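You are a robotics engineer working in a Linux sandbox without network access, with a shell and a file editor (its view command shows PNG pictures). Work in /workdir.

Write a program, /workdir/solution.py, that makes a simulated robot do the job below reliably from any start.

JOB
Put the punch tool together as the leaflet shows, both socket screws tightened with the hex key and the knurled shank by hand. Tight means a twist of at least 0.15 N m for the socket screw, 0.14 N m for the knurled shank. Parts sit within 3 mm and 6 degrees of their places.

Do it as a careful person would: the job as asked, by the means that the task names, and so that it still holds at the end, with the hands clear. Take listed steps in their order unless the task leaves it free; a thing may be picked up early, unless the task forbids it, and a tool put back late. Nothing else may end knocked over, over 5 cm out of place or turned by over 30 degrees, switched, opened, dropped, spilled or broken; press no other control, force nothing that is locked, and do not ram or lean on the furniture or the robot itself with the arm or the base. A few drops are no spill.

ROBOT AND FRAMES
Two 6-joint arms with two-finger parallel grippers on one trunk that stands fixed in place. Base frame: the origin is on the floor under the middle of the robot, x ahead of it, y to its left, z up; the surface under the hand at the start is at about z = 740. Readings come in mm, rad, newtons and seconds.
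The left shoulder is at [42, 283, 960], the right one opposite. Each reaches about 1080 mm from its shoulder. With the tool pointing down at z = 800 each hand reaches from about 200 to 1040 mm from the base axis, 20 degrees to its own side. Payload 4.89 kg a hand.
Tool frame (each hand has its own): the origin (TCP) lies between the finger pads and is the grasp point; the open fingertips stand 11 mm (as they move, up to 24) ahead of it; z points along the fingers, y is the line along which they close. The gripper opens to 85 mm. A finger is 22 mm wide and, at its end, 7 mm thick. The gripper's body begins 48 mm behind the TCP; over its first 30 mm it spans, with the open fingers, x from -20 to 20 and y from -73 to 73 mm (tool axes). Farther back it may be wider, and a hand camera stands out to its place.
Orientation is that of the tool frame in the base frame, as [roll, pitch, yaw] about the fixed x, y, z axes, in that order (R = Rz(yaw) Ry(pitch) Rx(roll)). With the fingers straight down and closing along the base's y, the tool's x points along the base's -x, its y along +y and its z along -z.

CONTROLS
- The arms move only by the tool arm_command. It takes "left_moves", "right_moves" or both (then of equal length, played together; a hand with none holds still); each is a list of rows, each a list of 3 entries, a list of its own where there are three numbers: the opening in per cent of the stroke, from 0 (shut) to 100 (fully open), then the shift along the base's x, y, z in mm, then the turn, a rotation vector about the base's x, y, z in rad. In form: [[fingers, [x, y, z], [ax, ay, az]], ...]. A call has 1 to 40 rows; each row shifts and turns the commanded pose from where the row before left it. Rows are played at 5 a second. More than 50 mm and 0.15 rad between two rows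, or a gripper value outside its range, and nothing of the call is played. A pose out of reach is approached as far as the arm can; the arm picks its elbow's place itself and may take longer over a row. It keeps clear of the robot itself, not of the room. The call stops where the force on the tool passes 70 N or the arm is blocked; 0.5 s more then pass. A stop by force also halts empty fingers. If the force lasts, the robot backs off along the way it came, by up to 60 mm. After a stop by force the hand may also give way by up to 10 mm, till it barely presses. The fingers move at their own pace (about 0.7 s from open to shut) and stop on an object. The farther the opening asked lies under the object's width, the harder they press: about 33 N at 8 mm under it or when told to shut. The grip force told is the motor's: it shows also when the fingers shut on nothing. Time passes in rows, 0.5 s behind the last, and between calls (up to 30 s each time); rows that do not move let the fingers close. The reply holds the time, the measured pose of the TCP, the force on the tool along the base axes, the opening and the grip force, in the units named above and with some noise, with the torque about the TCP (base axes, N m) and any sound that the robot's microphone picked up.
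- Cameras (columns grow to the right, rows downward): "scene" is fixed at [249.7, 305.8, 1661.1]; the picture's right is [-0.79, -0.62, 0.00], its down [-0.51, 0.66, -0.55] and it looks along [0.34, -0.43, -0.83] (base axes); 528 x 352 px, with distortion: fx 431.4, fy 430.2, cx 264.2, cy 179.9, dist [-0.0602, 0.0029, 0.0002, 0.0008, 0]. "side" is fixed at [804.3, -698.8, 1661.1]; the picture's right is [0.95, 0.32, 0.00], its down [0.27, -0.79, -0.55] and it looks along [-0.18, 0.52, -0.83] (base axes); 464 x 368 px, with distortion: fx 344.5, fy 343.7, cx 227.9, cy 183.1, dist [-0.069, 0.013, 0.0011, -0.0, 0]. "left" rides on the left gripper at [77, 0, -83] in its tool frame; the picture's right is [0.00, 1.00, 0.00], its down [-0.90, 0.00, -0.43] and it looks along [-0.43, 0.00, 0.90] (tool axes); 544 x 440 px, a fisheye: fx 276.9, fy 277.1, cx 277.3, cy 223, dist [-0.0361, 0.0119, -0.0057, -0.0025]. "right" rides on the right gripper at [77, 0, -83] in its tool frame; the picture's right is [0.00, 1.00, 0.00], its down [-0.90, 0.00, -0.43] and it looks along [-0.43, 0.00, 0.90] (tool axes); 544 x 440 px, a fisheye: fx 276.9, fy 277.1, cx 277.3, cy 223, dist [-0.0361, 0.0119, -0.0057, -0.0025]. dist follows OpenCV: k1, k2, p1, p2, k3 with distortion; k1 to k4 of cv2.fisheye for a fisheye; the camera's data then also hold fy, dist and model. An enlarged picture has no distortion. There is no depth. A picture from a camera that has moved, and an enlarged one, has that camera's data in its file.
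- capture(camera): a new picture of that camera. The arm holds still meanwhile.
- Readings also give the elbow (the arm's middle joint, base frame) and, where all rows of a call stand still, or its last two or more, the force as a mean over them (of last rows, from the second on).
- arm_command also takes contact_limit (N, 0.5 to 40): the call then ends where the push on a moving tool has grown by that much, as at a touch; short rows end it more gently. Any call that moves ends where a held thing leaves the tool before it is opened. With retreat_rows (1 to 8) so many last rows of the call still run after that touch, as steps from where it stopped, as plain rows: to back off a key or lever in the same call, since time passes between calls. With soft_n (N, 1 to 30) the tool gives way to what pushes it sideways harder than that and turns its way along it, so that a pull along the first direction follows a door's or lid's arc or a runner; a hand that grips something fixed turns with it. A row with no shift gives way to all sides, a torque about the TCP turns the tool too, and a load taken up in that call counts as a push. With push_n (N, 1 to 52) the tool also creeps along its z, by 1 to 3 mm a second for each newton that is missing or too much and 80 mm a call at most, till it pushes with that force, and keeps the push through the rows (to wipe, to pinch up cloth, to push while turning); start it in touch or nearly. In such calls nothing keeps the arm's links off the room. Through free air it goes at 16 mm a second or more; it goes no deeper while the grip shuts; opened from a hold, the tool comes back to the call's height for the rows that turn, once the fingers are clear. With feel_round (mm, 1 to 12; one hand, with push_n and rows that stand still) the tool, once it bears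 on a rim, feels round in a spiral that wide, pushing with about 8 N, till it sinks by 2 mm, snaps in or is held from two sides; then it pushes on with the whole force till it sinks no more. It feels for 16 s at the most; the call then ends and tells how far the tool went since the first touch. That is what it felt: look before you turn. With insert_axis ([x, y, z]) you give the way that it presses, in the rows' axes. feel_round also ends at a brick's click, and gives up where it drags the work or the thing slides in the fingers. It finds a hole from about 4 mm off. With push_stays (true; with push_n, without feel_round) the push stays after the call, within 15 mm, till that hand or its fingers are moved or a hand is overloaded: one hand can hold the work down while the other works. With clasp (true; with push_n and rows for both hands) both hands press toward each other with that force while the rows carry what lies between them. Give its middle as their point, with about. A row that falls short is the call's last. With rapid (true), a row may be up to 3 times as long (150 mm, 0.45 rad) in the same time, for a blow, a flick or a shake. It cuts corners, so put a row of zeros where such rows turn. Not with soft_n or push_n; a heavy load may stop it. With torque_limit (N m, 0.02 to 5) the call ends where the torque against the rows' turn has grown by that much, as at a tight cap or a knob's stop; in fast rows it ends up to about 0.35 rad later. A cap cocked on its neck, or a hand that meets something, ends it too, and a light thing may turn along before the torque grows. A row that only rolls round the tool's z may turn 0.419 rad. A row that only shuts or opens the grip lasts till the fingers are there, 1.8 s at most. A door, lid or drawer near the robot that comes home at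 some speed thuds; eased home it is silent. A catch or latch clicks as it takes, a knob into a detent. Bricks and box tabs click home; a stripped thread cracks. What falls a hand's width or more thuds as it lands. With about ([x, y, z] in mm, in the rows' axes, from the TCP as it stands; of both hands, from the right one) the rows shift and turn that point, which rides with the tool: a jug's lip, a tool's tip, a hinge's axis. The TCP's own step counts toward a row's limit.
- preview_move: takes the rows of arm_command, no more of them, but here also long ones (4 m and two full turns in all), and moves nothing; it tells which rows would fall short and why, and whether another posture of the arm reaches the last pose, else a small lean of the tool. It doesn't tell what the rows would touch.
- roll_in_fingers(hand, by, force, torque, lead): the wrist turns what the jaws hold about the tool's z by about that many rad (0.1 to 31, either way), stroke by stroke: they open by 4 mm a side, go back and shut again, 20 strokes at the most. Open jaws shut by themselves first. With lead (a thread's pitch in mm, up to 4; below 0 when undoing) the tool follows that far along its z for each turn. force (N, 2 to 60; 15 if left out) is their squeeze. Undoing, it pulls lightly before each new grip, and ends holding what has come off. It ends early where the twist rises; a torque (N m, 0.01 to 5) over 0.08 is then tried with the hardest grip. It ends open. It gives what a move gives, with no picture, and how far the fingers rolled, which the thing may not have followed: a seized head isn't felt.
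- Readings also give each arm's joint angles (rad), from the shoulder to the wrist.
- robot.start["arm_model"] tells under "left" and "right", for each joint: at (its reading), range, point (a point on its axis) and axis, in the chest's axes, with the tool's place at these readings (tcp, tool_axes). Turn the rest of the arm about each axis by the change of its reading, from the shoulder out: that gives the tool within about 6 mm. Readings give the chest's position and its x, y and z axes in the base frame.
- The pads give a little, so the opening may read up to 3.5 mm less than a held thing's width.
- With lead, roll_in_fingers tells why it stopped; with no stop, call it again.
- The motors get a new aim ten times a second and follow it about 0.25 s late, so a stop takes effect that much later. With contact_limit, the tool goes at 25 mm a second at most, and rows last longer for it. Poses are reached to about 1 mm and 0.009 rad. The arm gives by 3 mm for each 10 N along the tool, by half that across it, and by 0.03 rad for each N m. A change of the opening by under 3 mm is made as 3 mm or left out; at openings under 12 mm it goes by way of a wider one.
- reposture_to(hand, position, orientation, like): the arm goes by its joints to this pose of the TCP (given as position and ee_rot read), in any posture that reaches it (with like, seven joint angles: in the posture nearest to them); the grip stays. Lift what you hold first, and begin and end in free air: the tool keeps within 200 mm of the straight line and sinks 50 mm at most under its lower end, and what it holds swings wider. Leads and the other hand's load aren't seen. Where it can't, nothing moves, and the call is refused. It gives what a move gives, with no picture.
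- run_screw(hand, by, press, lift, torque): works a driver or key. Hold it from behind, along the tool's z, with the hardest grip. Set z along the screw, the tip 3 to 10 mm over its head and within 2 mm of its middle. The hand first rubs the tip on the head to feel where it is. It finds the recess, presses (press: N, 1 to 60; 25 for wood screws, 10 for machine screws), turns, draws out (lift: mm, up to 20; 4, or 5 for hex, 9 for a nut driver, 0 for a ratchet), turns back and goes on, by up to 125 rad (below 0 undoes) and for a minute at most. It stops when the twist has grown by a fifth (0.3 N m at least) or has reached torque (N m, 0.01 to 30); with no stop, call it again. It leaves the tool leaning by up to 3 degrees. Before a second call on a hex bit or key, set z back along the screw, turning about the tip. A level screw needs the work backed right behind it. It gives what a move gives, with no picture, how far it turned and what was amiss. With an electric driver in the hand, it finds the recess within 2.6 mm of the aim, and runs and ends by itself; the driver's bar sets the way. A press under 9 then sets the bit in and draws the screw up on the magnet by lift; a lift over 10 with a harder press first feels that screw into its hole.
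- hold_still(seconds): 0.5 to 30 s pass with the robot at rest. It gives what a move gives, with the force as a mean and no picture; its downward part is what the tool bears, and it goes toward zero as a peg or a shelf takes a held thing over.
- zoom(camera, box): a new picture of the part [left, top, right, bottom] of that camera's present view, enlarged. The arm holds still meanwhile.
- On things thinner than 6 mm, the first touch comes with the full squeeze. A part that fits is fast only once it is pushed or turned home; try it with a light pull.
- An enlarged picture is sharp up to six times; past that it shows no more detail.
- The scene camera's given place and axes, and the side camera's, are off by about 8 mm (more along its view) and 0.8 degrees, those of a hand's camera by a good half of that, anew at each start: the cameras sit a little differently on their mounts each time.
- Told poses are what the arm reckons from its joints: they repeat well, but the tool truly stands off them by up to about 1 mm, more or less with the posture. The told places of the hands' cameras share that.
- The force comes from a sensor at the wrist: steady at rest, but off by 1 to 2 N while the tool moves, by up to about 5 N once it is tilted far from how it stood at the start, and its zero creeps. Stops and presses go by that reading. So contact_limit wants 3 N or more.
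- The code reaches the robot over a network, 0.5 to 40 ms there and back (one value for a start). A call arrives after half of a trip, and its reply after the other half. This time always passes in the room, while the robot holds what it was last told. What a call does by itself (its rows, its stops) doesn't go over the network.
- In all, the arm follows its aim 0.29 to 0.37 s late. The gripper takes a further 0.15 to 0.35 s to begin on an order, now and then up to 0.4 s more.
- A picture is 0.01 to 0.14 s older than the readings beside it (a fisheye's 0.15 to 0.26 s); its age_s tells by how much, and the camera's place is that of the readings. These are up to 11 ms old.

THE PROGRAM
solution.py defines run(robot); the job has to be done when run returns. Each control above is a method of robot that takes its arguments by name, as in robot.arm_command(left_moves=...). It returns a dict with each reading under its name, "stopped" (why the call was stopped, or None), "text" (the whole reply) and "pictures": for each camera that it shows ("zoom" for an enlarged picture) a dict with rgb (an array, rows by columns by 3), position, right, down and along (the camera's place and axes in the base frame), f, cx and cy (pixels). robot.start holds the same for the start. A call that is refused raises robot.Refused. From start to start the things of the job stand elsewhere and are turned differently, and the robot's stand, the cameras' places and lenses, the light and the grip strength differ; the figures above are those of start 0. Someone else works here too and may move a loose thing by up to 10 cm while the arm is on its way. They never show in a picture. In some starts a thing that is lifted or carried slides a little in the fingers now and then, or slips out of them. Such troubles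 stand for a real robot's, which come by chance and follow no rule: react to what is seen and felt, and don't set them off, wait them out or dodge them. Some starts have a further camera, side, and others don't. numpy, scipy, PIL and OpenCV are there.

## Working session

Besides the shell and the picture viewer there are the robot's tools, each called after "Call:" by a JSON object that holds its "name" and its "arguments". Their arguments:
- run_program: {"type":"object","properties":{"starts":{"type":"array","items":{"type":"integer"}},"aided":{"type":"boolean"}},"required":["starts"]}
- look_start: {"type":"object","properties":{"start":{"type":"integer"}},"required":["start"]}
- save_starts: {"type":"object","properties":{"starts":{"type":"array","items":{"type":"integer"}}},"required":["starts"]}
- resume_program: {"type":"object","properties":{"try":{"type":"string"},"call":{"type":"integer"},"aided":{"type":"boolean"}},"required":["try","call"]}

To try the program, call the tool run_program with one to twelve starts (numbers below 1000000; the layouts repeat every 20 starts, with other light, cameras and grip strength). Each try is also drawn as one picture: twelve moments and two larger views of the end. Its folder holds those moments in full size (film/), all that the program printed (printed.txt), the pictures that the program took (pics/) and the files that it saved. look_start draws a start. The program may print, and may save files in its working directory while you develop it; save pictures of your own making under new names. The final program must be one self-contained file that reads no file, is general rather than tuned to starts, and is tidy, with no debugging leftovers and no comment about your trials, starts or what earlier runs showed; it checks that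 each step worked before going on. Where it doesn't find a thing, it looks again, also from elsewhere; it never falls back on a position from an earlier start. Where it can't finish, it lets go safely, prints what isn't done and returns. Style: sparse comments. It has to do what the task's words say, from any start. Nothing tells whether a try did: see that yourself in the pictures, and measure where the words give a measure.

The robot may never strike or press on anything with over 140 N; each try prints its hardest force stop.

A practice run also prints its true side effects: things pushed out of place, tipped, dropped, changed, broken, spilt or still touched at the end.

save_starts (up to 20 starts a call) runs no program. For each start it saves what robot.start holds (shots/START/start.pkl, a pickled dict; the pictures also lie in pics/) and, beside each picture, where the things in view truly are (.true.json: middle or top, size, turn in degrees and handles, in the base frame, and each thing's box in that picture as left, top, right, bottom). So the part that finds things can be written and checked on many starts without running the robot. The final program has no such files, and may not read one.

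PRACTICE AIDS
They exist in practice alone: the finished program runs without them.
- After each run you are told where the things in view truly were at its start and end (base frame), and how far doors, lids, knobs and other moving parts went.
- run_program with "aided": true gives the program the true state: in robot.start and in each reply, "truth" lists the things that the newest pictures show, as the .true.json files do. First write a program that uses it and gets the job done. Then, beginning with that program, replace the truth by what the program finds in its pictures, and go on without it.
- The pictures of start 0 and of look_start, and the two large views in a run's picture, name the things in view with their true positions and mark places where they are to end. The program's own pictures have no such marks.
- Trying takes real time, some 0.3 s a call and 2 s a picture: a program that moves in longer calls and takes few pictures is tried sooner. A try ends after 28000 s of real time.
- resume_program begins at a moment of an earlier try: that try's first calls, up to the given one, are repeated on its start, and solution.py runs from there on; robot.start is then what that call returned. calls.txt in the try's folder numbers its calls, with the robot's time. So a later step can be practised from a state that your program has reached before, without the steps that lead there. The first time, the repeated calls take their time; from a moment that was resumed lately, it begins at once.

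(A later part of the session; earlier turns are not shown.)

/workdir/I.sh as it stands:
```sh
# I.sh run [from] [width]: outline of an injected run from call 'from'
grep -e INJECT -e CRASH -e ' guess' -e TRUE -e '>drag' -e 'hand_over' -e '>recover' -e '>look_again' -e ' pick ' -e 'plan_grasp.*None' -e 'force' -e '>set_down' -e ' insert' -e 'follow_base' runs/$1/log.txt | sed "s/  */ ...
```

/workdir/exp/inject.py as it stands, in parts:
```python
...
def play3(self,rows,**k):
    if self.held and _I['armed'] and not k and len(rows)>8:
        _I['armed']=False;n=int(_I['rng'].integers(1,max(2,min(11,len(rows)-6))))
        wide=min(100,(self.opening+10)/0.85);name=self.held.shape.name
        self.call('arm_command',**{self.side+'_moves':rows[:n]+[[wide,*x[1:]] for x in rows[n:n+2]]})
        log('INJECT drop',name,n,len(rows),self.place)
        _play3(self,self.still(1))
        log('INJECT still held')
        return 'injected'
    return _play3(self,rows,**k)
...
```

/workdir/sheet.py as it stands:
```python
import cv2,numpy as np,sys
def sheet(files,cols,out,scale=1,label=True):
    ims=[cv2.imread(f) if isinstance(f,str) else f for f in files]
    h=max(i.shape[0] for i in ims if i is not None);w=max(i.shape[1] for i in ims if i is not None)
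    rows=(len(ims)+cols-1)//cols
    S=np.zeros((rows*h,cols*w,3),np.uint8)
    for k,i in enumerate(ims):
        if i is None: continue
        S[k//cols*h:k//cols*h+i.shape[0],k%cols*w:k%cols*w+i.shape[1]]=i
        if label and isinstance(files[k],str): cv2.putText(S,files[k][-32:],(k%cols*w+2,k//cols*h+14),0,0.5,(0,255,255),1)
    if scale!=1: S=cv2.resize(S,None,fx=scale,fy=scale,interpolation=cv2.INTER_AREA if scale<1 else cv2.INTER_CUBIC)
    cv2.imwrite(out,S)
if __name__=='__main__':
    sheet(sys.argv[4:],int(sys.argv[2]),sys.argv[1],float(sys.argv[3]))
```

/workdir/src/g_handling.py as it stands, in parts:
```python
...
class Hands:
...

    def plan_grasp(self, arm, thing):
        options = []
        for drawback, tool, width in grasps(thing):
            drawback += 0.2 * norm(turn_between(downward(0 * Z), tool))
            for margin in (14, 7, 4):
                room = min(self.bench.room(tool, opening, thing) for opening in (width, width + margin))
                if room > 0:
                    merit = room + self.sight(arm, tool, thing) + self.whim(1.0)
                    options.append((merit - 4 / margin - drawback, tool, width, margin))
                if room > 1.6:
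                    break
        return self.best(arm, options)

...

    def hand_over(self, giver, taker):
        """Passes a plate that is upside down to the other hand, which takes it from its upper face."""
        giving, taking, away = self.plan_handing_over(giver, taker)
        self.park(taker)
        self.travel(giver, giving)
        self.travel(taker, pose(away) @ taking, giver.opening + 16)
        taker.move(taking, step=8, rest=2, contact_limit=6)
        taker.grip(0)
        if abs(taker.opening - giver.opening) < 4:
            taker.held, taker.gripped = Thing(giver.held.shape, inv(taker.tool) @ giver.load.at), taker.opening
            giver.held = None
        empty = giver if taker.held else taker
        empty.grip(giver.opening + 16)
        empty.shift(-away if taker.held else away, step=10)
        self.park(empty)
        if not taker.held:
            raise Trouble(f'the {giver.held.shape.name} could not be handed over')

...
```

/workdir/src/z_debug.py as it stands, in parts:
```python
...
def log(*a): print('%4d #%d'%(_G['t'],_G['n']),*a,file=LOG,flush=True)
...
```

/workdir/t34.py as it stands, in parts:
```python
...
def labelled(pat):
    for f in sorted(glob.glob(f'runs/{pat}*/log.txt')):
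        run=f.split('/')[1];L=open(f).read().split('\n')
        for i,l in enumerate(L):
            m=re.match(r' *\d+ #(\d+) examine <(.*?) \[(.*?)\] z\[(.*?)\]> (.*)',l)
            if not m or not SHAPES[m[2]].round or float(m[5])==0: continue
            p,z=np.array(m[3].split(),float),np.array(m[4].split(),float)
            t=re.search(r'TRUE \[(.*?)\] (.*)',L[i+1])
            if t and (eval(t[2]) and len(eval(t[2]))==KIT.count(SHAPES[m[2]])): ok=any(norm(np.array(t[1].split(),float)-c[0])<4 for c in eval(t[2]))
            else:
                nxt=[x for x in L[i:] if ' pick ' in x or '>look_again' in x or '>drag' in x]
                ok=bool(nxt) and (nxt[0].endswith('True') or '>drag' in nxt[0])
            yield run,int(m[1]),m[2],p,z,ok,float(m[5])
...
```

Call:
{"name": "run_program", "arguments": {"starts": [160,161,162,166,172,179,163,164,168,170], "aided": true}}

```text
start 160: the program ran to its end; ended at 1466 s after 611 calls; force stops 0; side effects: none; picture: runs/031_start160/film.png
truly, at the start (base frame, mm): stripper plate middle [845.0, 180.0, 749.0], turned 64.0 degrees; punch bar middle [701.0, -428.0, 766.0], turned -87.0 degrees; head plate middle [762.0, -430.0, 769.0], turned -90.0 degrees; guide pillar middle [715.0, 190.0, 809.0], turned -90.0 degrees; dowel pin middle [665.0, 190.0, 773.0], turned -90.0 degrees; die button middle [461.0, -83.0, 752.0], turned 170.0 degrees; die spring middle [400.0, -407.0, 760.0], turned 86.0 degrees; guide bush middle [758.0, -243.0, 752.0], turned -33.0 degrees; round punch middle [750.0, -9.0, 765.0], turned -61.0 degrees; guide pillar middle [715.0, 140.0, 809.0], turned -90.0 degrees; dowel pin middle [665.0, 140.0, 773.0], turned -90.0 degrees; die button middle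 [586.0, -328.0, 752.0], turned -8.0 degrees; die spring middle [733.0, -176.0, 760.0], turned -19.0 degrees; guide bush middle [512.0, -475.0, 752.0], turned 11.0 degrees; round punch middle [714.0, -75.0, 765.0], turned 80.0 degrees; socket screw middle [672.0, -8.0, 752.0], turned -69.0 degrees
truly, at the end (base frame, mm): stripper plate middle [941.0, 133.0, 749.0], turned 75.0 degrees; punch bar middle [701.0, -428.0, 766.0], turned -87.0 degrees; head plate middle [762.0, -430.0, 769.0], turned -90.0 degrees; guide pillar middle [715.0, 190.0, 809.0], turned -90.0 degrees; dowel pin middle [628.0, -102.0, 773.0], turned -121.0 degrees; die button middle [600.0, -102.0, 766.0], turned -129.0 degrees; die spring middle [400.0, -407.0, 760.0], turned 86.0 degrees; guide bush middle [758.0, -243.0, 752.0], turned -33.0 degrees; round punch middle [750.0, -9.0, 765.0], turned -61.0 degrees; guide pillar middle [715.0, 140.0, 809.0], turned -90.0 degrees; dowel pin middle [628.0, -198.0, 773.0], turned -122.0 degrees; die button middle [601.0, -199.0, 766.0], turned 17.0 degrees; die spring middle [733.0, -176.0, 760.0], turned -19.0 degrees; guide bush middle [512.0, -475.0, 752.0], turned 11.0 degrees; round punch middle [714.0, -75.0, 765.0], turned 80.0 degrees; socket screw middle [672.0, -8.0, 752.0], turned -69.0 degrees
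Trying again: the base is not where it was.
Trying again: the die button slipped out of the fingers.
Trying again: the die button slipped out of the fingers.
Trying again: the stripper plate slipped out of the fingers.
Stopped: no stripper plate could be found and taken. Not done: stripper plate, socket screw, socket screw, guide pillar, guide pillar, die spring, die spring, guide bush, guide bush, punch bar, round punch, round punch, head plate, knurled shank.

start 161: the program ran to its end; ended at 2085 s after 962 calls; force stops 0; side effects: none; picture: runs/031_start161/film.png
truly, at the start (base frame, mm): stripper plate middle [462.0, 169.0, 749.0], turned 39.0 degrees; punch bar middle [707.0, -332.0, 766.0], turned -89.0 degrees; head plate middle [762.0, -330.0, 769.0], turned -90.0 degrees; guide pillar middle [715.0, 290.0, 809.0], turned -90.0 degrees; dowel pin middle [665.0, 290.0, 773.0], turned -90.0 degrees; die button middle [629.0, -358.0, 752.0], turned 168.0 degrees; die spring middle [513.0, -3.0, 760.0], turned 127.0 degrees; guide bush middle [727.0, -484.0, 752.0], turned -55.0 degrees; round punch middle [779.0, 180.0, 765.0], turned 102.0 degrees; guide pillar middle [715.0, 240.0, 809.0], turned -90.0 degrees; dowel pin middle [665.0, 240.0, 773.0], turned -90.0 degrees; die button middle [750.0, -133.0, 752.0], turned -142.0 degrees; die spring middle [575.0, -215.0, 760.0], turned -53.0 degrees; guide bush middle [476.0, -264.0, 752.0], turned 63.0 degrees; round punch middle [733.0, 23.0, 765.0], turned 10.0 degrees; socket screw middle [665.0, 190.0, 771.0], turned -90.0 degrees
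truly, at the end (base frame, mm): stripper plate middle [614.0, -50.0, 777.0], turned -90.0 degrees; punch bar middle [601.0, -50.0, 819.0], turned 89.0 degrees; head plate middle [601.0, -51.0, 842.0], turned 90.0 degrees; guide pillar middle [600.0, -132.0, 800.0], turned 169.0 degrees; dowel pin middle [628.0, -2.0, 773.0], turned -119.0 degrees; die button middle [600.0, -98.0, 766.0], turned -173.0 degrees; die spring middle [600.0, -132.0, 788.0], turned 93.0 degrees; guide bush middle [600.0, -132.0, 821.0], turned -23.0 degrees; round punch middle [600.0, -97.0, 808.0], turned 56.0 degrees; guide pillar middle [601.0, 32.0, 800.0], turned -121.0 degrees; die button middle [600.0, -2.0, 766.0], turned -82.0 degrees; die spring middle [601.0, 32.0, 788.0], turned 97.0 degrees; guide bush middle [602.0, 32.0, 821.0], turned 94.0 degrees; round punch middle [601.0, -2.0, 808.0], turned -17.0 degrees; socket screw middle [628.0, -68.0, 777.0], turned -131.0 degrees; socket screw middle [628.0, -32.0, 777.0], turned -151.0 degrees
Trying again: the die button slipped out of the fingers.
Trying again: the socket screw slipped out of the fingers.
Trying again: the hex key slipped out of the fingers.
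Trying again: the die spring slipped out of the fingers.
Trying again: the die spring slipped out of the fingers.
Trying again: the base is not where it was.
Trying again: the round punch slipped out of the fingers.
Trying again: the head plate slipped out of the fingers.
Trying again: the knurled shank slipped out of the fingers.
The punch tool is put together.

start 162: the program ran to its end; ended at 3655 s after 1545 calls; force stops 0; side effects: none; picture: runs/031_start162/film.png
truly, at the start (base frame, mm): stripper plate middle [441.0, 2.0, 749.0], turned 149.0 degrees; punch bar middle [698.0, -430.0, 766.0], turned -90.0 degrees; head plate middle [753.0, -431.0, 769.0], turned -87.0 degrees; guide pillar middle [715.0, 190.0, 809.0], turned -90.0 degrees; dowel pin middle [665.0, 190.0, 773.0], turned -90.0 degrees; die button middle [595.0, -312.0, 752.0], turned 54.0 degrees; die spring middle [754.0, -145.0, 760.0], turned -45.0 degrees; guide bush middle [435.0, -414.0, 752.0], turned -83.0 degrees; round punch middle [798.0, 58.0, 765.0], turned 42.0 degrees; guide pillar middle [715.0, 140.0, 809.0], turned -90.0 degrees; dowel pin middle [665.0, 140.0, 773.0], turned -90.0 degrees; die button middle [561.0, -433.0, 752.0], turned 85.0 degrees; die spring middle [702.0, -197.0, 760.0], turned -47.0 degrees; guide bush middle [465.0, -178.0, 752.0], turned 18.0 degrees; round punch middle [798.0, -46.0, 765.0], turned 146.0 degrees; socket screw middle [670.0, 7.0, 757.0], turned -125.0 degrees
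truly, at the end (base frame, mm): stripper plate middle [613.0, -151.0, 777.0], turned -90.0 degrees; punch bar middle [668.0, -310.0, 746.0], turned -118.0 degrees; head plate middle [753.0, -431.0, 769.0], turned -87.0 degrees; guide pillar middle [600.0, -68.0, 800.0], turned 124.0 degrees; dowel pin middle [628.0, -198.0, 773.0], turned -120.0 degrees; die button middle [600.0, -102.0, 767.0], turned -128.0 degrees; die spring middle [601.0, -68.0, 788.0], turned -127.0 degrees; guide bush middle [600.0, -68.0, 821.0], turned -21.0 degrees; round punch middle [798.0, 58.0, 765.0], turned 42.0 degrees; guide pillar middle [600.0, -232.0, 800.0], turned -121.0 degrees; dowel pin middle [628.0, -102.0, 773.0], turned -121.0 degrees; die button middle [601.0, -199.0, 766.0], turned 116.0 degrees; die spring middle [601.0, -232.0, 788.0], turned 7.0 degrees; guide bush middle [600.0, -231.0, 821.0], turned 46.0 degrees; round punch middle [798.0, -46.0, 765.0], turned 146.0 degrees; socket screw middle [628.0, -132.0, 777.0], turned -92.0 degrees
Trying again: the die button slipped out of the fingers.
Trying again: the hex key slipped out of the fingers.
Trying again: the guide pillar slipped out of the fingers.
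Trying again: the die spring slipped out of the fingers.
Trying again: the guide bush slipped out of the fingers.
Trying again: the punch bar slipped out of the fingers.
Stopped: no punch bar could be found and taken. Not done: punch bar, round punch, round punch, head plate, knurled shank.

start 166: the program ran to its end; ended at 3652 s after 1479 calls; force stops 0; side effects: none; picture: runs/031_start166/film.png
truly, at the start (base frame, mm): stripper plate middle [468.0, -74.0, 749.0], turned 125.0 degrees; punch bar middle [707.0, -432.0, 766.0], turned -94.0 degrees; head plate middle [762.0, -430.0, 769.0], turned -90.0 degrees; guide pillar middle [715.0, 190.0, 809.0], turned -90.0 degrees; dowel pin middle [665.0, 190.0, 773.0], turned -90.0 degrees; die button middle [512.0, -206.0, 752.0], turned -35.0 degrees; die spring middle [767.0, -78.0, 760.0], turned 50.0 degrees; guide bush middle [481.0, -327.0, 752.0], turned -137.0 degrees; round punch middle [761.0, 45.0, 765.0], turned -115.0 degrees; guide pillar middle [715.0, 140.0, 809.0], turned -90.0 degrees; dowel pin middle [665.0, 140.0, 773.0], turned -90.0 degrees; die button middle [813.0, -223.0, 752.0], turned -166.0 degrees; die spring middle [703.0, -208.0, 760.0], turned -13.0 degrees; guide bush middle [527.0, -520.0, 752.0], turned -38.0 degrees; round punch middle [830.0, 29.0, 765.0], turned -41.0 degrees; socket screw middle [665.0, 90.0, 771.0], turned -90.0 degrees
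truly, at the end (base frame, mm): stripper plate middle [613.0, -151.0, 777.0], turned -90.0 degrees; punch bar middle [701.0, -431.0, 766.0], turned -89.0 degrees; head plate middle [762.0, -430.0, 769.0], turned -90.0 degrees; guide pillar middle [600.0, -232.0, 800.0], turned 166.0 degrees; dowel pin middle [628.0, -103.0, 773.0], turned -122.0 degrees; die button middle [600.0, -198.0, 767.0], turned -5.0 degrees; die spring middle [767.0, -78.0, 760.0], turned 50.0 degrees; guide bush middle [481.0, -327.0, 752.0], turned -137.0 degrees; round punch middle [761.0, 45.0, 765.0], turned -115.0 degrees; guide pillar middle [178.0, 46.0, 54.0], turned -7.0 degrees; dowel pin middle [628.0, -199.0, 773.0], turned -120.0 degrees; die button middle [600.0, -102.0, 766.0], turned -157.0 degrees; die spring middle [705.0, -208.0, 760.0], turned -14.0 degrees; guide bush middle [527.0, -520.0, 752.0], turned -38.0 degrees; round punch middle [830.0, 29.0, 765.0], turned -41.0 degrees; socket screw middle [628.0, -168.0, 777.0], turned -151.0 degrees
Trying again: the base is not where it was.
Trying again: the die button slipped out of the fingers.
Trying again: the die button slipped out of the fingers.
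Trying again: the hex key slipped out of the fingers.
Trying again: the guide pillar slipped out of the fingers.
Stopped: no guide pillar could be found and taken. Not done: guide pillar, die spring, die spring, guide bush, guide bush, punch bar, round punch, round punch, head plate, knurled shank.

start 172: the program ran to its end; ended at 1518 s after 573 calls; force stops 0; side effects: none; picture: runs/031_start172/film.png
truly, at the start (base frame, mm): stripper plate middle [521.0, -119.0, 749.0], turned -89.0 degrees; punch bar middle [698.0, -430.0, 766.0], turned -90.0 degrees; head plate middle [762.0, -430.0, 769.0], turned -90.0 degrees; guide pillar middle [715.0, 190.0, 809.0], turned -90.0 degrees; dowel pin middle [665.0, 190.0, 773.0], turned -90.0 degrees; die button middle [444.0, -219.0, 752.0], turned -157.0 degrees; die spring middle [764.0, -171.0, 760.0], turned -128.0 degrees; guide bush middle [640.0, -559.0, 752.0], turned 14.0 degrees; round punch middle [781.0, 93.0, 765.0], turned -65.0 degrees; guide pillar middle [715.0, 140.0, 809.0], turned -90.0 degrees; dowel pin middle [665.0, 140.0, 773.0], turned -90.0 degrees; die button middle [732.0, -229.0, 752.0], turned 6.0 degrees; die spring middle [433.0, -77.0, 760.0], turned -87.0 degrees; guide bush middle [421.0, -423.0, 752.0], turned -179.0 degrees; round punch middle [792.0, 45.0, 765.0], turned 63.0 degrees; socket screw middle [665.0, 90.0, 771.0], turned -90.0 degrees
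truly, at the end (base frame, mm): stripper plate middle [521.0, -119.0, 749.0], turned -89.0 degrees; punch bar middle [698.0, -430.0, 766.0], turned -90.0 degrees; head plate middle [762.0, -430.0, 769.0], turned -90.0 degrees; guide pillar middle [715.0, 190.0, 809.0], turned -90.0 degrees; dowel pin middle [628.0, -198.0, 773.0], turned -123.0 degrees; die button middle [444.0, -219.0, 752.0], turned -157.0 degrees; die spring middle [764.0, -171.0, 760.0], turned -128.0 degrees; guide bush middle [640.0, -559.0, 752.0], turned 14.0 degrees; round punch middle [781.0, 93.0, 765.0], turned -65.0 degrees; guide pillar middle [715.0, 140.0, 809.0], turned -90.0 degrees; dowel pin middle [671.0, -103.0, 744.0], turned -108.0 degrees; die button middle [732.0, -229.0, 752.0], turned 6.0 degrees; die spring middle [433.0, -77.0, 760.0], turned -87.0 degrees; guide bush middle [421.0, -423.0, 752.0], turned -179.0 degrees; round punch middle [792.0, 45.0, 765.0], turned 63.0 degrees; socket screw middle [665.0, 90.0, 771.0], turned -90.0 degrees
Trying again: the dowel pin slipped out of the fingers.
Stopped: no dowel pin could be found and taken. Not done: dowel pin, die button, die button, stripper plate, socket screw, socket screw, guide pillar, guide pillar, die spring, die spring, guide bush, guide bush, punch bar, round punch, round punch, head plate, knurled shank.

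start 179: the program ran to its end; ended at 2514 s after 1158 calls; force stops 0; side effects: none; picture: runs/031_start179/film.png
truly, at the start (base frame, mm): stripper plate middle [480.0, 41.0, 749.0], turned 115.0 degrees; punch bar middle [698.0, -330.0, 766.0], turned -90.0 degrees; head plate middle [762.0, -330.0, 769.0], turned -90.0 degrees; guide pillar middle [715.0, 290.0, 809.0], turned -90.0 degrees; dowel pin middle [665.0, 290.0, 773.0], turned -90.0 degrees; die button middle [697.0, -34.0, 752.0], turned 141.0 degrees; die spring middle [602.0, 139.0, 760.0], turned -8.0 degrees; guide bush middle [696.0, -476.0, 752.0], turned 161.0 degrees; round punch middle [784.0, 174.0, 765.0], turned -47.0 degrees; guide pillar middle [715.0, 240.0, 809.0], turned -90.0 degrees; dowel pin middle [665.0, 240.0, 773.0], turned -90.0 degrees; die button middle [622.0, -254.0, 752.0], turned 130.0 degrees; die spring middle [579.0, -347.0, 760.0], turned 117.0 degrees; guide bush middle [770.0, -128.0, 752.0], turned -83.0 degrees; round punch middle [697.0, 66.0, 746.0], turned 16.0 degrees; socket screw middle [632.0, 198.0, 745.0], turned 165.0 degrees
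truly, at the end (base frame, mm): stripper plate middle [613.0, -51.0, 777.0], turned -90.0 degrees; punch bar middle [600.0, -51.0, 820.0], turned -91.0 degrees; head plate middle [599.0, -52.0, 844.0], turned 89.0 degrees; guide pillar middle [599.0, -133.0, 800.0], turned 167.0 degrees; die button middle [601.0, -2.0, 766.0], turned 172.0 degrees; die spring middle [601.0, 31.0, 788.0], turned -67.0 degrees; guide bush middle [601.0, 31.0, 821.0], turned -136.0 degrees; round punch middle [599.0, -99.0, 810.0], turned 161.0 degrees; guide pillar middle [601.0, 31.0, 800.0], turned -123.0 degrees; dowel pin middle [628.0, -2.0, 773.0], turned -38.0 degrees; die button middle [600.0, -98.0, 766.0], turned -144.0 degrees; die spring middle [599.0, -133.0, 788.0], turned 130.0 degrees; guide bush middle [598.0, -133.0, 821.0], turned -44.0 degrees; round punch middle [600.0, -3.0, 809.0], turned 168.0 degrees; socket screw middle [628.0, -32.0, 777.0], turned 49.0 degrees; socket screw middle [628.0, -68.0, 777.0], turned -60.0 degrees
Trying again: the dowel pin slipped out of the fingers.
Trying again: the stripper plate slipped out of the fingers.
Trying again: the socket screw slipped out of the fingers.
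Trying again: the hex key slipped out of the fingers.
Trying again: the die spring slipped out of the fingers.
Trying again: the base is not where it was.
Trying again: the guide bush slipped out of the fingers.
Trying again: the guide bush slipped out of the fingers.
Trying again: the punch bar slipped out of the fingers.
Trying again: the punch bar slipped out of the fingers.
Trying again: the round punch slipped out of the fingers.
Trying again: the head plate slipped out of the fingers.
The punch tool is put together.

start 163: the program ran to its end; ended at 2793 s after 1268 calls; force stops 0; side effects: none; picture: runs/031_start163/film.png
truly, at the start (base frame, mm): stripper plate middle [485.0, -54.0, 749.0], turned 118.0 degrees; punch bar middle [702.0, -381.0, 766.0], turned -87.0 degrees; head plate middle [762.0, -380.0, 769.0], turned -90.0 degrees; guide pillar middle [715.0, 240.0, 809.0], turned -90.0 degrees; dowel pin middle [665.0, 240.0, 773.0], turned -90.0 degrees; die button middle [507.0, -399.0, 752.0], turned -174.0 degrees; die spring middle [441.0, -321.0, 760.0], turned -25.0 degrees; guide bush middle [416.0, -432.0, 752.0], turned 86.0 degrees; round punch middle [750.0, 158.0, 765.0], turned -117.0 degrees; guide pillar middle [715.0, 190.0, 809.0], turned -90.0 degrees; dowel pin middle [665.0, 190.0, 773.0], turned -90.0 degrees; die button middle [419.0, -206.0, 752.0], turned -101.0 degrees; die spring middle [751.0, -138.0, 760.0], turned 77.0 degrees; guide bush middle [595.0, -510.0, 752.0], turned 140.0 degrees; round punch middle [732.0, 24.0, 765.0], turned -170.0 degrees; socket screw middle [717.0, 91.0, 772.0], turned -138.0 degrees
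truly, at the end (base frame, mm): stripper plate middle [613.0, -103.0, 777.0], turned -90.0 degrees; punch bar middle [600.0, -102.0, 819.0], turned 89.0 degrees; head plate middle [601.0, -103.0, 843.0], turned 89.0 degrees; guide pillar middle [599.0, -185.0, 800.0], turned -122.0 degrees; die button middle [600.0, -151.0, 766.0], turned -143.0 degrees; die spring middle [599.0, -185.0, 788.0], turned 7.0 degrees; guide bush middle [599.0, -184.0, 821.0], turned 109.0 degrees; round punch middle [599.0, -150.0, 808.0], turned -55.0 degrees; guide pillar middle [601.0, -21.0, 800.0], turned 72.0 degrees; dowel pin middle [627.0, -151.0, 773.0], turned -122.0 degrees; die button middle [601.0, -55.0, 766.0], turned -80.0 degrees; die spring middle [601.0, -21.0, 788.0], turned 84.0 degrees; guide bush middle [602.0, -20.0, 821.0], turned 169.0 degrees; round punch middle [601.0, -54.0, 808.0], turned 20.0 degrees; socket screw middle [628.0, -121.0, 777.0], turned -66.0 degrees; socket screw middle [628.0, -85.0, 777.0], turned 56.0 degrees
Trying again: the base is not where it was.
Trying again: the socket screw slipped out of the fingers.
Trying again: the socket screw slipped out of the fingers.
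Trying again: the socket screw slipped out of the fingers.
Trying again: the guide pillar slipped out of the fingers.
Trying again: the guide pillar slipped out of the fingers.
Trying again: the die spring slipped out of the fingers.
Trying again: the guide bush slipped out of the fingers.
Trying again: the head plate slipped out of the fingers.
Trying again: the base is not where it was.
The punch tool is put together.

start 164: the program ran to its end; ended at 2580 s after 1199 calls; force stops 0; side effects: none; picture: runs/031_start164/film.png
truly, at the start (base frame, mm): stripper plate middle [449.0, 129.0, 749.0], turned -83.0 degrees; punch bar middle [648.0, -280.0, 766.0], turned -90.0 degrees; head plate middle [712.0, -280.0, 769.0], turned -90.0 degrees; guide pillar middle [665.0, 340.0, 809.0], turned -90.0 degrees; dowel pin middle [615.0, 340.0, 773.0], turned -90.0 degrees; die button middle [750.0, 88.0, 752.0], turned 140.0 degrees; die spring middle [739.0, -39.0, 760.0], turned -138.0 degrees; guide bush middle [390.0, -304.0, 752.0], turned -163.0 degrees; round punch middle [774.0, 225.0, 765.0], turned 125.0 degrees; guide pillar middle [665.0, 290.0, 809.0], turned -90.0 degrees; dowel pin middle [615.0, 290.0, 773.0], turned -90.0 degrees; die button middle [381.0, 23.0, 752.0], turned -28.0 degrees; die spring middle [564.0, -313.0, 760.0], turned -130.0 degrees; guide bush middle [680.0, -105.0, 752.0], turned 150.0 degrees; round punch middle [764.0, 130.0, 765.0], turned 42.0 degrees; socket screw middle [744.0, 211.0, 745.0], turned -2.0 degrees
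truly, at the end (base frame, mm): stripper plate middle [563.0, -1.0, 777.0], turned -90.0 degrees; punch bar middle [550.0, -1.0, 819.0], turned 90.0 degrees; head plate middle [712.0, -280.0, 769.0], turned -90.0 degrees; guide pillar middle [550.0, -83.0, 800.0], turned 165.0 degrees; die button middle [551.0, 48.0, 766.0], turned 67.0 degrees; die spring middle [550.0, 81.0, 788.0], turned -142.0 degrees; guide bush middle [549.0, 81.0, 821.0], turned -136.0 degrees; round punch middle [615.0, 101.0, 760.0], turned 66.0 degrees; guide pillar middle [550.0, 81.0, 800.0], turned -120.0 degrees; die button middle [550.0, -48.0, 766.0], turned 9.0 degrees; die spring middle [550.0, -83.0, 788.0], turned -83.0 degrees; guide bush middle [550.0, -83.0, 821.0], turned 178.0 degrees; round punch middle [550.0, -49.0, 808.0], turned 16.0 degrees; socket screw middle [578.0, 18.0, 777.0], turned -125.0 degrees; socket screw middle [578.0, -18.0, 777.0], turned -21.0 degrees; knurled shank middle [567.0, -369.0, 753.0], turned -66.0 degrees
Trying again: the socket screw slipped out of the fingers.
Trying again: the base is not where it was.
Trying again: the die spring slipped out of the fingers.
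Trying again: the die spring slipped out of the fingers.
Trying again: the guide bush slipped out of the fingers.
Trying again: the guide bush slipped out of the fingers.
Trying again: the round punch slipped out of the fingers.
Stopped: no round punch could be found and taken. Not done: round punch, head plate, knurled shank.

start 168: the program ran to its end; ended at 1521 s after 591 calls; force stops 0; side effects: none; picture: runs/031_start168/film.png
truly, at the start (base frame, mm): stripper plate middle [681.0, -90.0, 749.0], turned -107.0 degrees; punch bar middle [648.0, -280.0, 766.0], turned -90.0 degrees; head plate middle [699.0, -280.0, 769.0], turned -92.0 degrees; guide pillar middle [665.0, 340.0, 809.0], turned -90.0 degrees; dowel pin middle [615.0, 340.0, 773.0], turned -90.0 degrees; die button middle [715.0, 14.0, 752.0], turned 136.0 degrees; die spring middle [472.0, -350.0, 760.0], turned 94.0 degrees; guide bush middle [397.0, 3.0, 752.0], turned -176.0 degrees; round punch middle [760.0, 266.0, 765.0], turned 138.0 degrees; guide pillar middle [665.0, 290.0, 809.0], turned -90.0 degrees; dowel pin middle [615.0, 290.0, 773.0], turned -90.0 degrees; die button middle [545.0, 145.0, 752.0], turned 158.0 degrees; die spring middle [561.0, -291.0, 760.0], turned -92.0 degrees; guide bush middle [783.0, -262.0, 752.0], turned 51.0 degrees; round punch middle [748.0, 220.0, 765.0], turned -74.0 degrees; socket screw middle [705.0, 267.0, 745.0], turned 115.0 degrees
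truly, at the end (base frame, mm): stripper plate middle [681.0, -90.0, 749.0], turned -107.0 degrees; punch bar middle [648.0, -280.0, 766.0], turned -90.0 degrees; head plate middle [699.0, -280.0, 769.0], turned -92.0 degrees; guide pillar middle [665.0, 340.0, 809.0], turned -90.0 degrees; dowel pin middle [578.0, 48.0, 773.0], turned -48.0 degrees; die button middle [550.0, -48.0, 766.0], turned 168.0 degrees; die spring middle [472.0, -350.0, 760.0], turned 94.0 degrees; guide bush middle [397.0, 3.0, 752.0], turned -176.0 degrees; round punch middle [760.0, 266.0, 765.0], turned 138.0 degrees; guide pillar middle [665.0, 290.0, 809.0], turned -90.0 degrees; dowel pin middle [578.0, -48.0, 773.0], turned 109.0 degrees; die button middle [552.0, 45.0, 774.0], turned 173.0 degrees; die spring middle [561.0, -291.0, 760.0], turned -92.0 degrees; guide bush middle [783.0, -262.0, 752.0], turned 51.0 degrees; round punch middle [748.0, 220.0, 765.0], turned -74.0 degrees; socket screw middle [700.0, 175.0, 745.0], turned -149.0 degrees
Trying again: the dowel pin slipped out of the fingers.
Trying again: the dowel pin slipped out of the fingers.
Trying again: the die button slipped out of the fingers.
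Stopped: no die button could be found and taken. Not done: die button, stripper plate, socket screw, socket screw, guide pillar, guide pillar, die spring, die spring, guide bush, guide bush, punch bar, round punch, round punch, head plate, knurled shank.

start 170: the program ran to its end; ended at 2849 s after 1305 calls; force stops 0; side effects: none; picture: runs/031_start170/film.png
truly, at the start (base frame, mm): stripper plate middle [665.0, 360.0, 749.0], turned 133.0 degrees; punch bar middle [648.0, -380.0, 766.0], turned -90.0 degrees; head plate middle [712.0, -380.0, 769.0], turned -90.0 degrees; guide pillar middle [665.0, 240.0, 809.0], turned -90.0 degrees; dowel pin middle [615.0, 240.0, 773.0], turned -90.0 degrees; die button middle [663.0, -155.0, 752.0], turned -58.0 degrees; die spring middle [759.0, -166.0, 760.0], turned -47.0 degrees; guide bush middle [532.0, -311.0, 752.0], turned 107.0 degrees; round punch middle [702.0, 136.0, 765.0], turned 92.0 degrees; guide pillar middle [665.0, 190.0, 809.0], turned -90.0 degrees; dowel pin middle [615.0, 190.0, 773.0], turned -90.0 degrees; die button middle [576.0, -246.0, 752.0], turned 29.0 degrees; die spring middle [644.0, -76.0, 760.0], turned 80.0 degrees; guide bush middle [680.0, -217.0, 752.0], turned 56.0 degrees; round punch middle [716.0, -11.0, 765.0], turned 131.0 degrees; socket screw middle [615.0, 140.0, 771.0], turned -90.0 degrees
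truly, at the end (base frame, mm): stripper plate middle [563.0, -100.0, 777.0], turned -90.0 degrees; punch bar middle [549.0, -100.0, 819.0], turned 91.0 degrees; head plate middle [712.0, -380.0, 769.0], turned -90.0 degrees; guide pillar middle [549.0, -18.0, 800.0], turned -122.0 degrees; die button middle [551.0, -52.0, 766.0], turned -19.0 degrees; die spring middle [550.0, -182.0, 788.0], turned -17.0 degrees; guide bush middle [549.0, -183.0, 821.0], turned 136.0 degrees; round punch middle [569.0, -20.0, 783.0], turned 150.0 degrees; guide pillar middle [550.0, -182.0, 800.0], turned 165.0 degrees; die button middle [551.0, -148.0, 766.0], turned 59.0 degrees; die spring middle [549.0, -18.0, 788.0], turned 98.0 degrees; guide bush middle [548.0, -18.0, 821.0], turned 105.0 degrees; round punch middle [550.0, -149.0, 808.0], turned 85.0 degrees; socket screw middle [578.0, -118.0, 777.0], turned 148.0 degrees; knurled shank middle [502.0, -502.0, 753.0], turned 50.0 degrees; hex key middle [519.0, 290.0, 824.0], turned 0.0 degrees
Trying again: the die button slipped out of the fingers.
Trying again: the socket screw slipped out of the fingers.
Trying again: the base is not where it was.
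Trying again: the guide pillar slipped out of the fingers.
Trying again: the die spring slipped out of the fingers.
Trying again: the guide bush slipped out of the fingers.
Trying again: the guide bush slipped out of the fingers.
Trying again: the round punch slipped out of the fingers.
Stopped: no round punch could be found and taken. Not done: round punch, head plate, knurled shank.
```

```bash
cd /workdir; cat > L.sh <<'E'
# L.sh run [lines] [width]: outline after the last injected drop
n=$(grep -e 'INJECT drop' -e 'slipped' runs/$1/log.txt | tail -1 | awk '{print substr($2,2)}')
grep -e INJECT -e CRASH -e ' guess' -e TRUE -e '>drag' -e 'hand_over' -e '>recover' -e '>look_again' -e ' pick ' -e 'plan_grasp' -e fell_into -e '>set_down' runs/$1/log.txt | sed "s/  */ /g; s/\[ /[/g; s/ \]/]/g; s/^ *[0-9]* //; s/'//g; s/ plate//g; s/punch bar/bar/g; s/hex key/key/g; s/dowel pin/dowel/; s/\(pick [a-z]*\) .* =/\1 =/; s/\(plan_grasp [a-z]*\) .* =/\1 =/; s/\.0\([],]\)/\1/g; s/>look_again /L/" | awk -v f=$((n-1)) '{n=substr($1,2)+0; if(n>=f)print}' | cut -c1-${3:-130} | head -${2:-40} | awk '{printf "%s%s", ($2 ~ /^L[0-9]/ || $2 ~ /TRUE/) ? " " : "\n", $0} END {print ""}'
E
for s in 160 162 172; do echo == $s; sh L.sh 031_start$s 36; done
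```

```text
== 160

#249 pick left = True
#250 >recover the stripper slipped out of the fingers
#252 fell_into right <stripper [613.5 -150. 768.] z[0. 0. 1.]> 24 = False #252 L0
#261 guess <stripper [941.5 131.8 739.7] z[-0. 0. 1.]> False 0.00 #261 TRUE [941.5 131.8 749.2] [([941, 133, 749], 0)] #261 L1
#286 guess <stripper [929.5 132.3 738.7] z[0.383 -0.11 0.917]> False 0.00 #286 TRUE [933.1 131.2 747.4] [([941, 133, 749], 0)] #286 L2 #310 L3 #334 L4
#359 guess <stripper [937. 130.8 764.3] z[0.227 -0.045 -0.973]> False 0.00 #359 TRUE [939.2 130.3 755.1] [([941, 133, 749], 0)] #359 L5
#384 guess <stripper [910.2 138.6 766.3] z[-0.597 0.165 -0.785]> False 0.00 #384 TRUE [904.6 140.2 758.8] [([941, 133, 749], 0)] #384 L6 #408 L7 #432 L8
#459 guess <stripper [941.1 131.1 739.7] z[-0. -0. 1.]> False 0.00 #459 TRUE [941.1 131.1 749.2] [([941, 133, 749], 0)] #459 L9 #483 L10 #507 L11
#536 guess <stripper [845.3 -293.6 787.5] z[-0.716 0.014 -0.698]> False 0.16 0.54 0.55 #536 TRUE [842.7 -290.3 777.3] [([941, 133, 749], 0)] #536 L12
#573 guess <stripper [257. -162.9 764.7] z[-0.895 -0.003 0.447]> False 0.10 0.28 0.23 #573 TRUE [248.6 -164.4 767.5] [([941, 133, 749], 0)] #573 L13
== 162

#1087 INJECT drop bar 5 14 [642.3 -270.3 890.9]
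#1088 >recover the bar slipped out of the fingers
#1090 fell_into right <bar [600.4 -150.6 813.] z[0. 0. 1.]> 42 = False #1090 L0 #1123 L1 #1155 L2 #1187 L3 #1219 L4 #1251 L5 #1283 L6 #1315 L7 #1347 L8 #1379 L9 #1411 L10 #1443 L11 #1475 L12 #1507 L13
== 172

#58 INJECT drop dowel 6 14 [638.9 -115.3 862.3]
#59 >recover the dowel slipped out of the fingers
#61 fell_into right <dowel [628.7 -199. 754.] z[0. 0. 1.]> 14 = False #61 L0
#74 guess <dowel [663.5 188.9 754.2] z[0.036 -0.022 0.999]> True 0.62 #74 TRUE [665.8 189. 773.2] [([665, 190, 773], 0), ([671, -103, 744], 90)]
#74 plan_grasp left = ([665.8 189. 802.3] z[-0.001 0. -1.], 8, 14)
#80 pick left = True
#106 guess <dowel [690.4 -108.7 745.7] z[-0.942 0.325 -0.078]> False 0.25 0.25 0.25 0.21 #106 TRUE [672.5 -103.3 743.9] [([628, -198, 773], 1), ([671, -103, 744], 90)] #106 L0
#118 guess <dowel [690.6 -108.4 744.3] z[-0.948 0.316 -0.02]> False 0.25 0.25 0.25 0.24 #118 TRUE [672.4 -103.3 744.] [([628, -198, 773], 1), ([671, -103, 744], 90)] #118 L1
#156 guess <dowel [741.3 -333.9 770.8] z[0.972 -0.122 -0.203]> False 0.21 0.15 0.18 0.19 #156 TRUE [758.7 -335.4 767.8] [([628, -198, 773], 1), ([671, -103, 744], 90)] #156 L2
#193 guess <dowel [675.3 4.7 763.9] z[0.423 -0.728 -0.54]> False 0.41 0.41 0.33 0.60 #193 TRUE [684.3 -9.8 752.] [([665, 90, 771], 0)] #193 L3
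#231 guess <dowel [692.2 -108.4 738.2] z[-0.952 0.304 -0.036]> False 0.24 0.24 0.23 0.14 #231 TRUE [672.1 -103.3 744.1] [([628, -198, 773], 1), ([671, -103, 744], 90)] #231 L4
#269 guess <dowel [342.2 123. 741.] z[0.029 0.028 0.999]> False 0.01 0.02 0.01 0.02 #269 TRUE [342.4 119.3 760.3] [([628, -198, 773], 1), ([671, -103, 744], 90)] #269 L5
#306 guess <dowel [675. -352. 751.3] z[-0.052 -0.072 0.996]> False 0.23 0.24 0.12 0.22 #306 TRUE [680.4 -353.8 771.5] [([628, -198, 773], 1), ([671, -103, 744], 90)] #306 L6
#343 guess <dowel [581.9 268.8 753.3] z[-0.011 0.008 1.]> False 0.12 0.20 0.19 0.18 #343 TRUE [577.9 270.4 773.4] [([628, -198, 773], 1), ([671, -103, 744], 90)] #343 L7
#380 guess <dowel [674.8 -508.8 751.7] z[-0.022 0.024 0.999]> False 0.22 0.13 0.14 0.20 #380 TRUE [680.8 -508.3 770.6] [([628, -198, 773], 1), ([671, -103, 744], 90)] #380 L8
#417 guess <dowel [727. -346.8 758.7] z[-0.997 0.074 -0.037]> False 0.21 0.20 0.12 0.22
```

```bash
cd /workdir && for s in 164 168 170; do echo == $s; sh L.sh 031_start$s 24 110; done; python3 sheet.py /tmp/s.png 1 0.8 runs/031_start172/o0106_exam*.jpg
```

```text
== 164

#751 INJECT drop round punch 6 14 [625.1 107.6 936.4]
#752 >recover the round punch slipped out of the fingers
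#754 fell_into left <round punch [549.8 48.4 783.] z[0. 0. 1.]> 42 = False #754 L0
#767 guess <round punch [646.4 254.6 771.6] z[0.011 -0.011 1.]> False 0.05 0.06 0.17 #767 TRUE [644.6 262.7 799.2] [([615, 101, 760], 44), ([550, -49, 808], 1)] #767 L1 #799 L2 #831 L3 #863 L4 #895 L5 #927 L6 #959 L7 #991 L8 #1023 L9 #1055 L10 #1087 L11 #1119 L12
#1156 guess <round punch [589.2 99.9 767.4] z[0.015 -0.024 1.]> False 0.21 0.10 0.09 #1156 TRUE [597.8 99.8 794.2] [([615, 101, 760], 44), ([550, -49, 808], 1)] #1156 L13
#1193 guess <round punch [658.3 309.8 770.8] z[-0.01 0.006 1.]> False 0.11 0.20 0.20 #1193 TRUE [650.2 309.1 796.7] [([615, 101, 760], 44), ([550, -49, 808], 1)]
== 168

#175 INJECT drop die button 3 11 [547.9 28.5 845.7]
#176 >recover the die button slipped out of the fingers
#178 fell_into right <die button [550.3 -48.7 754.] z[0. 0. 1.]> 14 = False #178 L0
#217 guess <die button [715.5 12.8 739.7] z[-0.021 -0.025 0.999]> True 0.66 #217 TRUE [715.7 13.3 752.4] [([715, 14, 752], 0), ([552, 45, 774], 60)]
#217 plan_grasp right = ([715.7 13.2 779.9] z[0.003 0.001 -1.], 20, 14)
#223 pick right = True
#249 guess <die button [683.5 -365.1 765.8] z[0.847 0.032 0.531]> False 0.15 0.19 0.19 0.11 #249 TRUE [694. -367. 773.5] [([550, -48, 766], 0), ([552, 45, 774], 59)] #249 L0
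#261 guess <die button [689.4 -191.3 764.4] z[0.969 -0.175 0.174]> False 0.11 0.11 0.22 0.19 #261 TRUE [704.4 -189. 761.6] [([550, -48, 766], 0), ([552, 45, 774], 59)] #261 L1
#298 guess <die button [662.1 -199.3 772.7] z[-0.973 0.008 0.23]> False 0.30 0.44 0.30 0.18 #298 TRUE [645.6 -197.8 772.9] [([550, -48, 766], 0), ([552, 45, 774], 59)] #298 L2
#335 guess <die button [534.2 -209.8 750.9] z[0.626 0.773 -0.107]> True 0.35 0.36 0.43 0.26 #335 TRUE [530.1 -200. 754.2] [([550, -48, 766], 0), ([552, 45, 774], 59)]
#335 plan_grasp right = ([512.1 -188.1 767.] z[0.679 -0.449 -0.581], 20, 7)
#342 pick right = False #342 L0
#382 guess <die button [533.2 -188.4 755.2] z[-0.432 -0.81 -0.395]> True 0.33 0.44 0.44 0.26 #382 TRUE [528.6 -199.1 758.6] [([550, -48, 766], 0), ([552, 45, 774], 59)]
== 170

#839 INJECT drop round punch 7 14 [576.1 -20.7 936.7]
#840 >recover the round punch slipped out of the fingers
#842 fell_into left <round punch [550.7 -51.8 783.] z[0. 0. 1.]> 42 = False #842 L0
#855 guess <round punch [581.6 -1.6 768.1] z[-0.469 -0.739 0.484]> True 0.65 #855 TRUE [570.2 -19.8 784.6] [([569, -20, 783], 61), ([550, -149, 808], 0)]
#855 plan_grasp left = None
#855 >drag left <round punch [581.6 -1.7 771.6] z[-0.456 -0.723 0.519]> #855 L0
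#893 guess <round punch [581.1 -1.7 770.1] z[-0.471 -0.738 0.483]> True 0.65 #893 TRUE [570.2 -19.6 784.6] [([569, -20, 783], 61), ([550, -149, 808], 0)]
#893 plan_grasp left = None
#893 >drag left <round punch [581.6 -1.5 771.6] z[-0.456 -0.723 0.519]> #893 L0
#931 guess <round punch [582. -0.9 771.1] z[-0.529 -0.831 0.17]> True 0.64 #931 TRUE [570.2 -19.8 783.9] [([569, -20, 783], 61), ([550, -149, 808], 0)]
#931 plan_grasp left = None
#931 >drag left <round punch [581.9 -1.4 771.6] z[-0.468 -0.736 0.49]> #931 L0
#943 guess <round punch [584. 2.1 768.9] z[-0.51 -0.779 0.366]> True 0.64 #943 TRUE [570.1 -19.9 784.] [([569, -20, 783], 61), ([550, -149, 808], 0)]
#943 plan_grasp left = None
#943 >drag left <round punch [581.8 -1.5 771.7] z[-0.467 -0.736 0.49]> #943 L0
```

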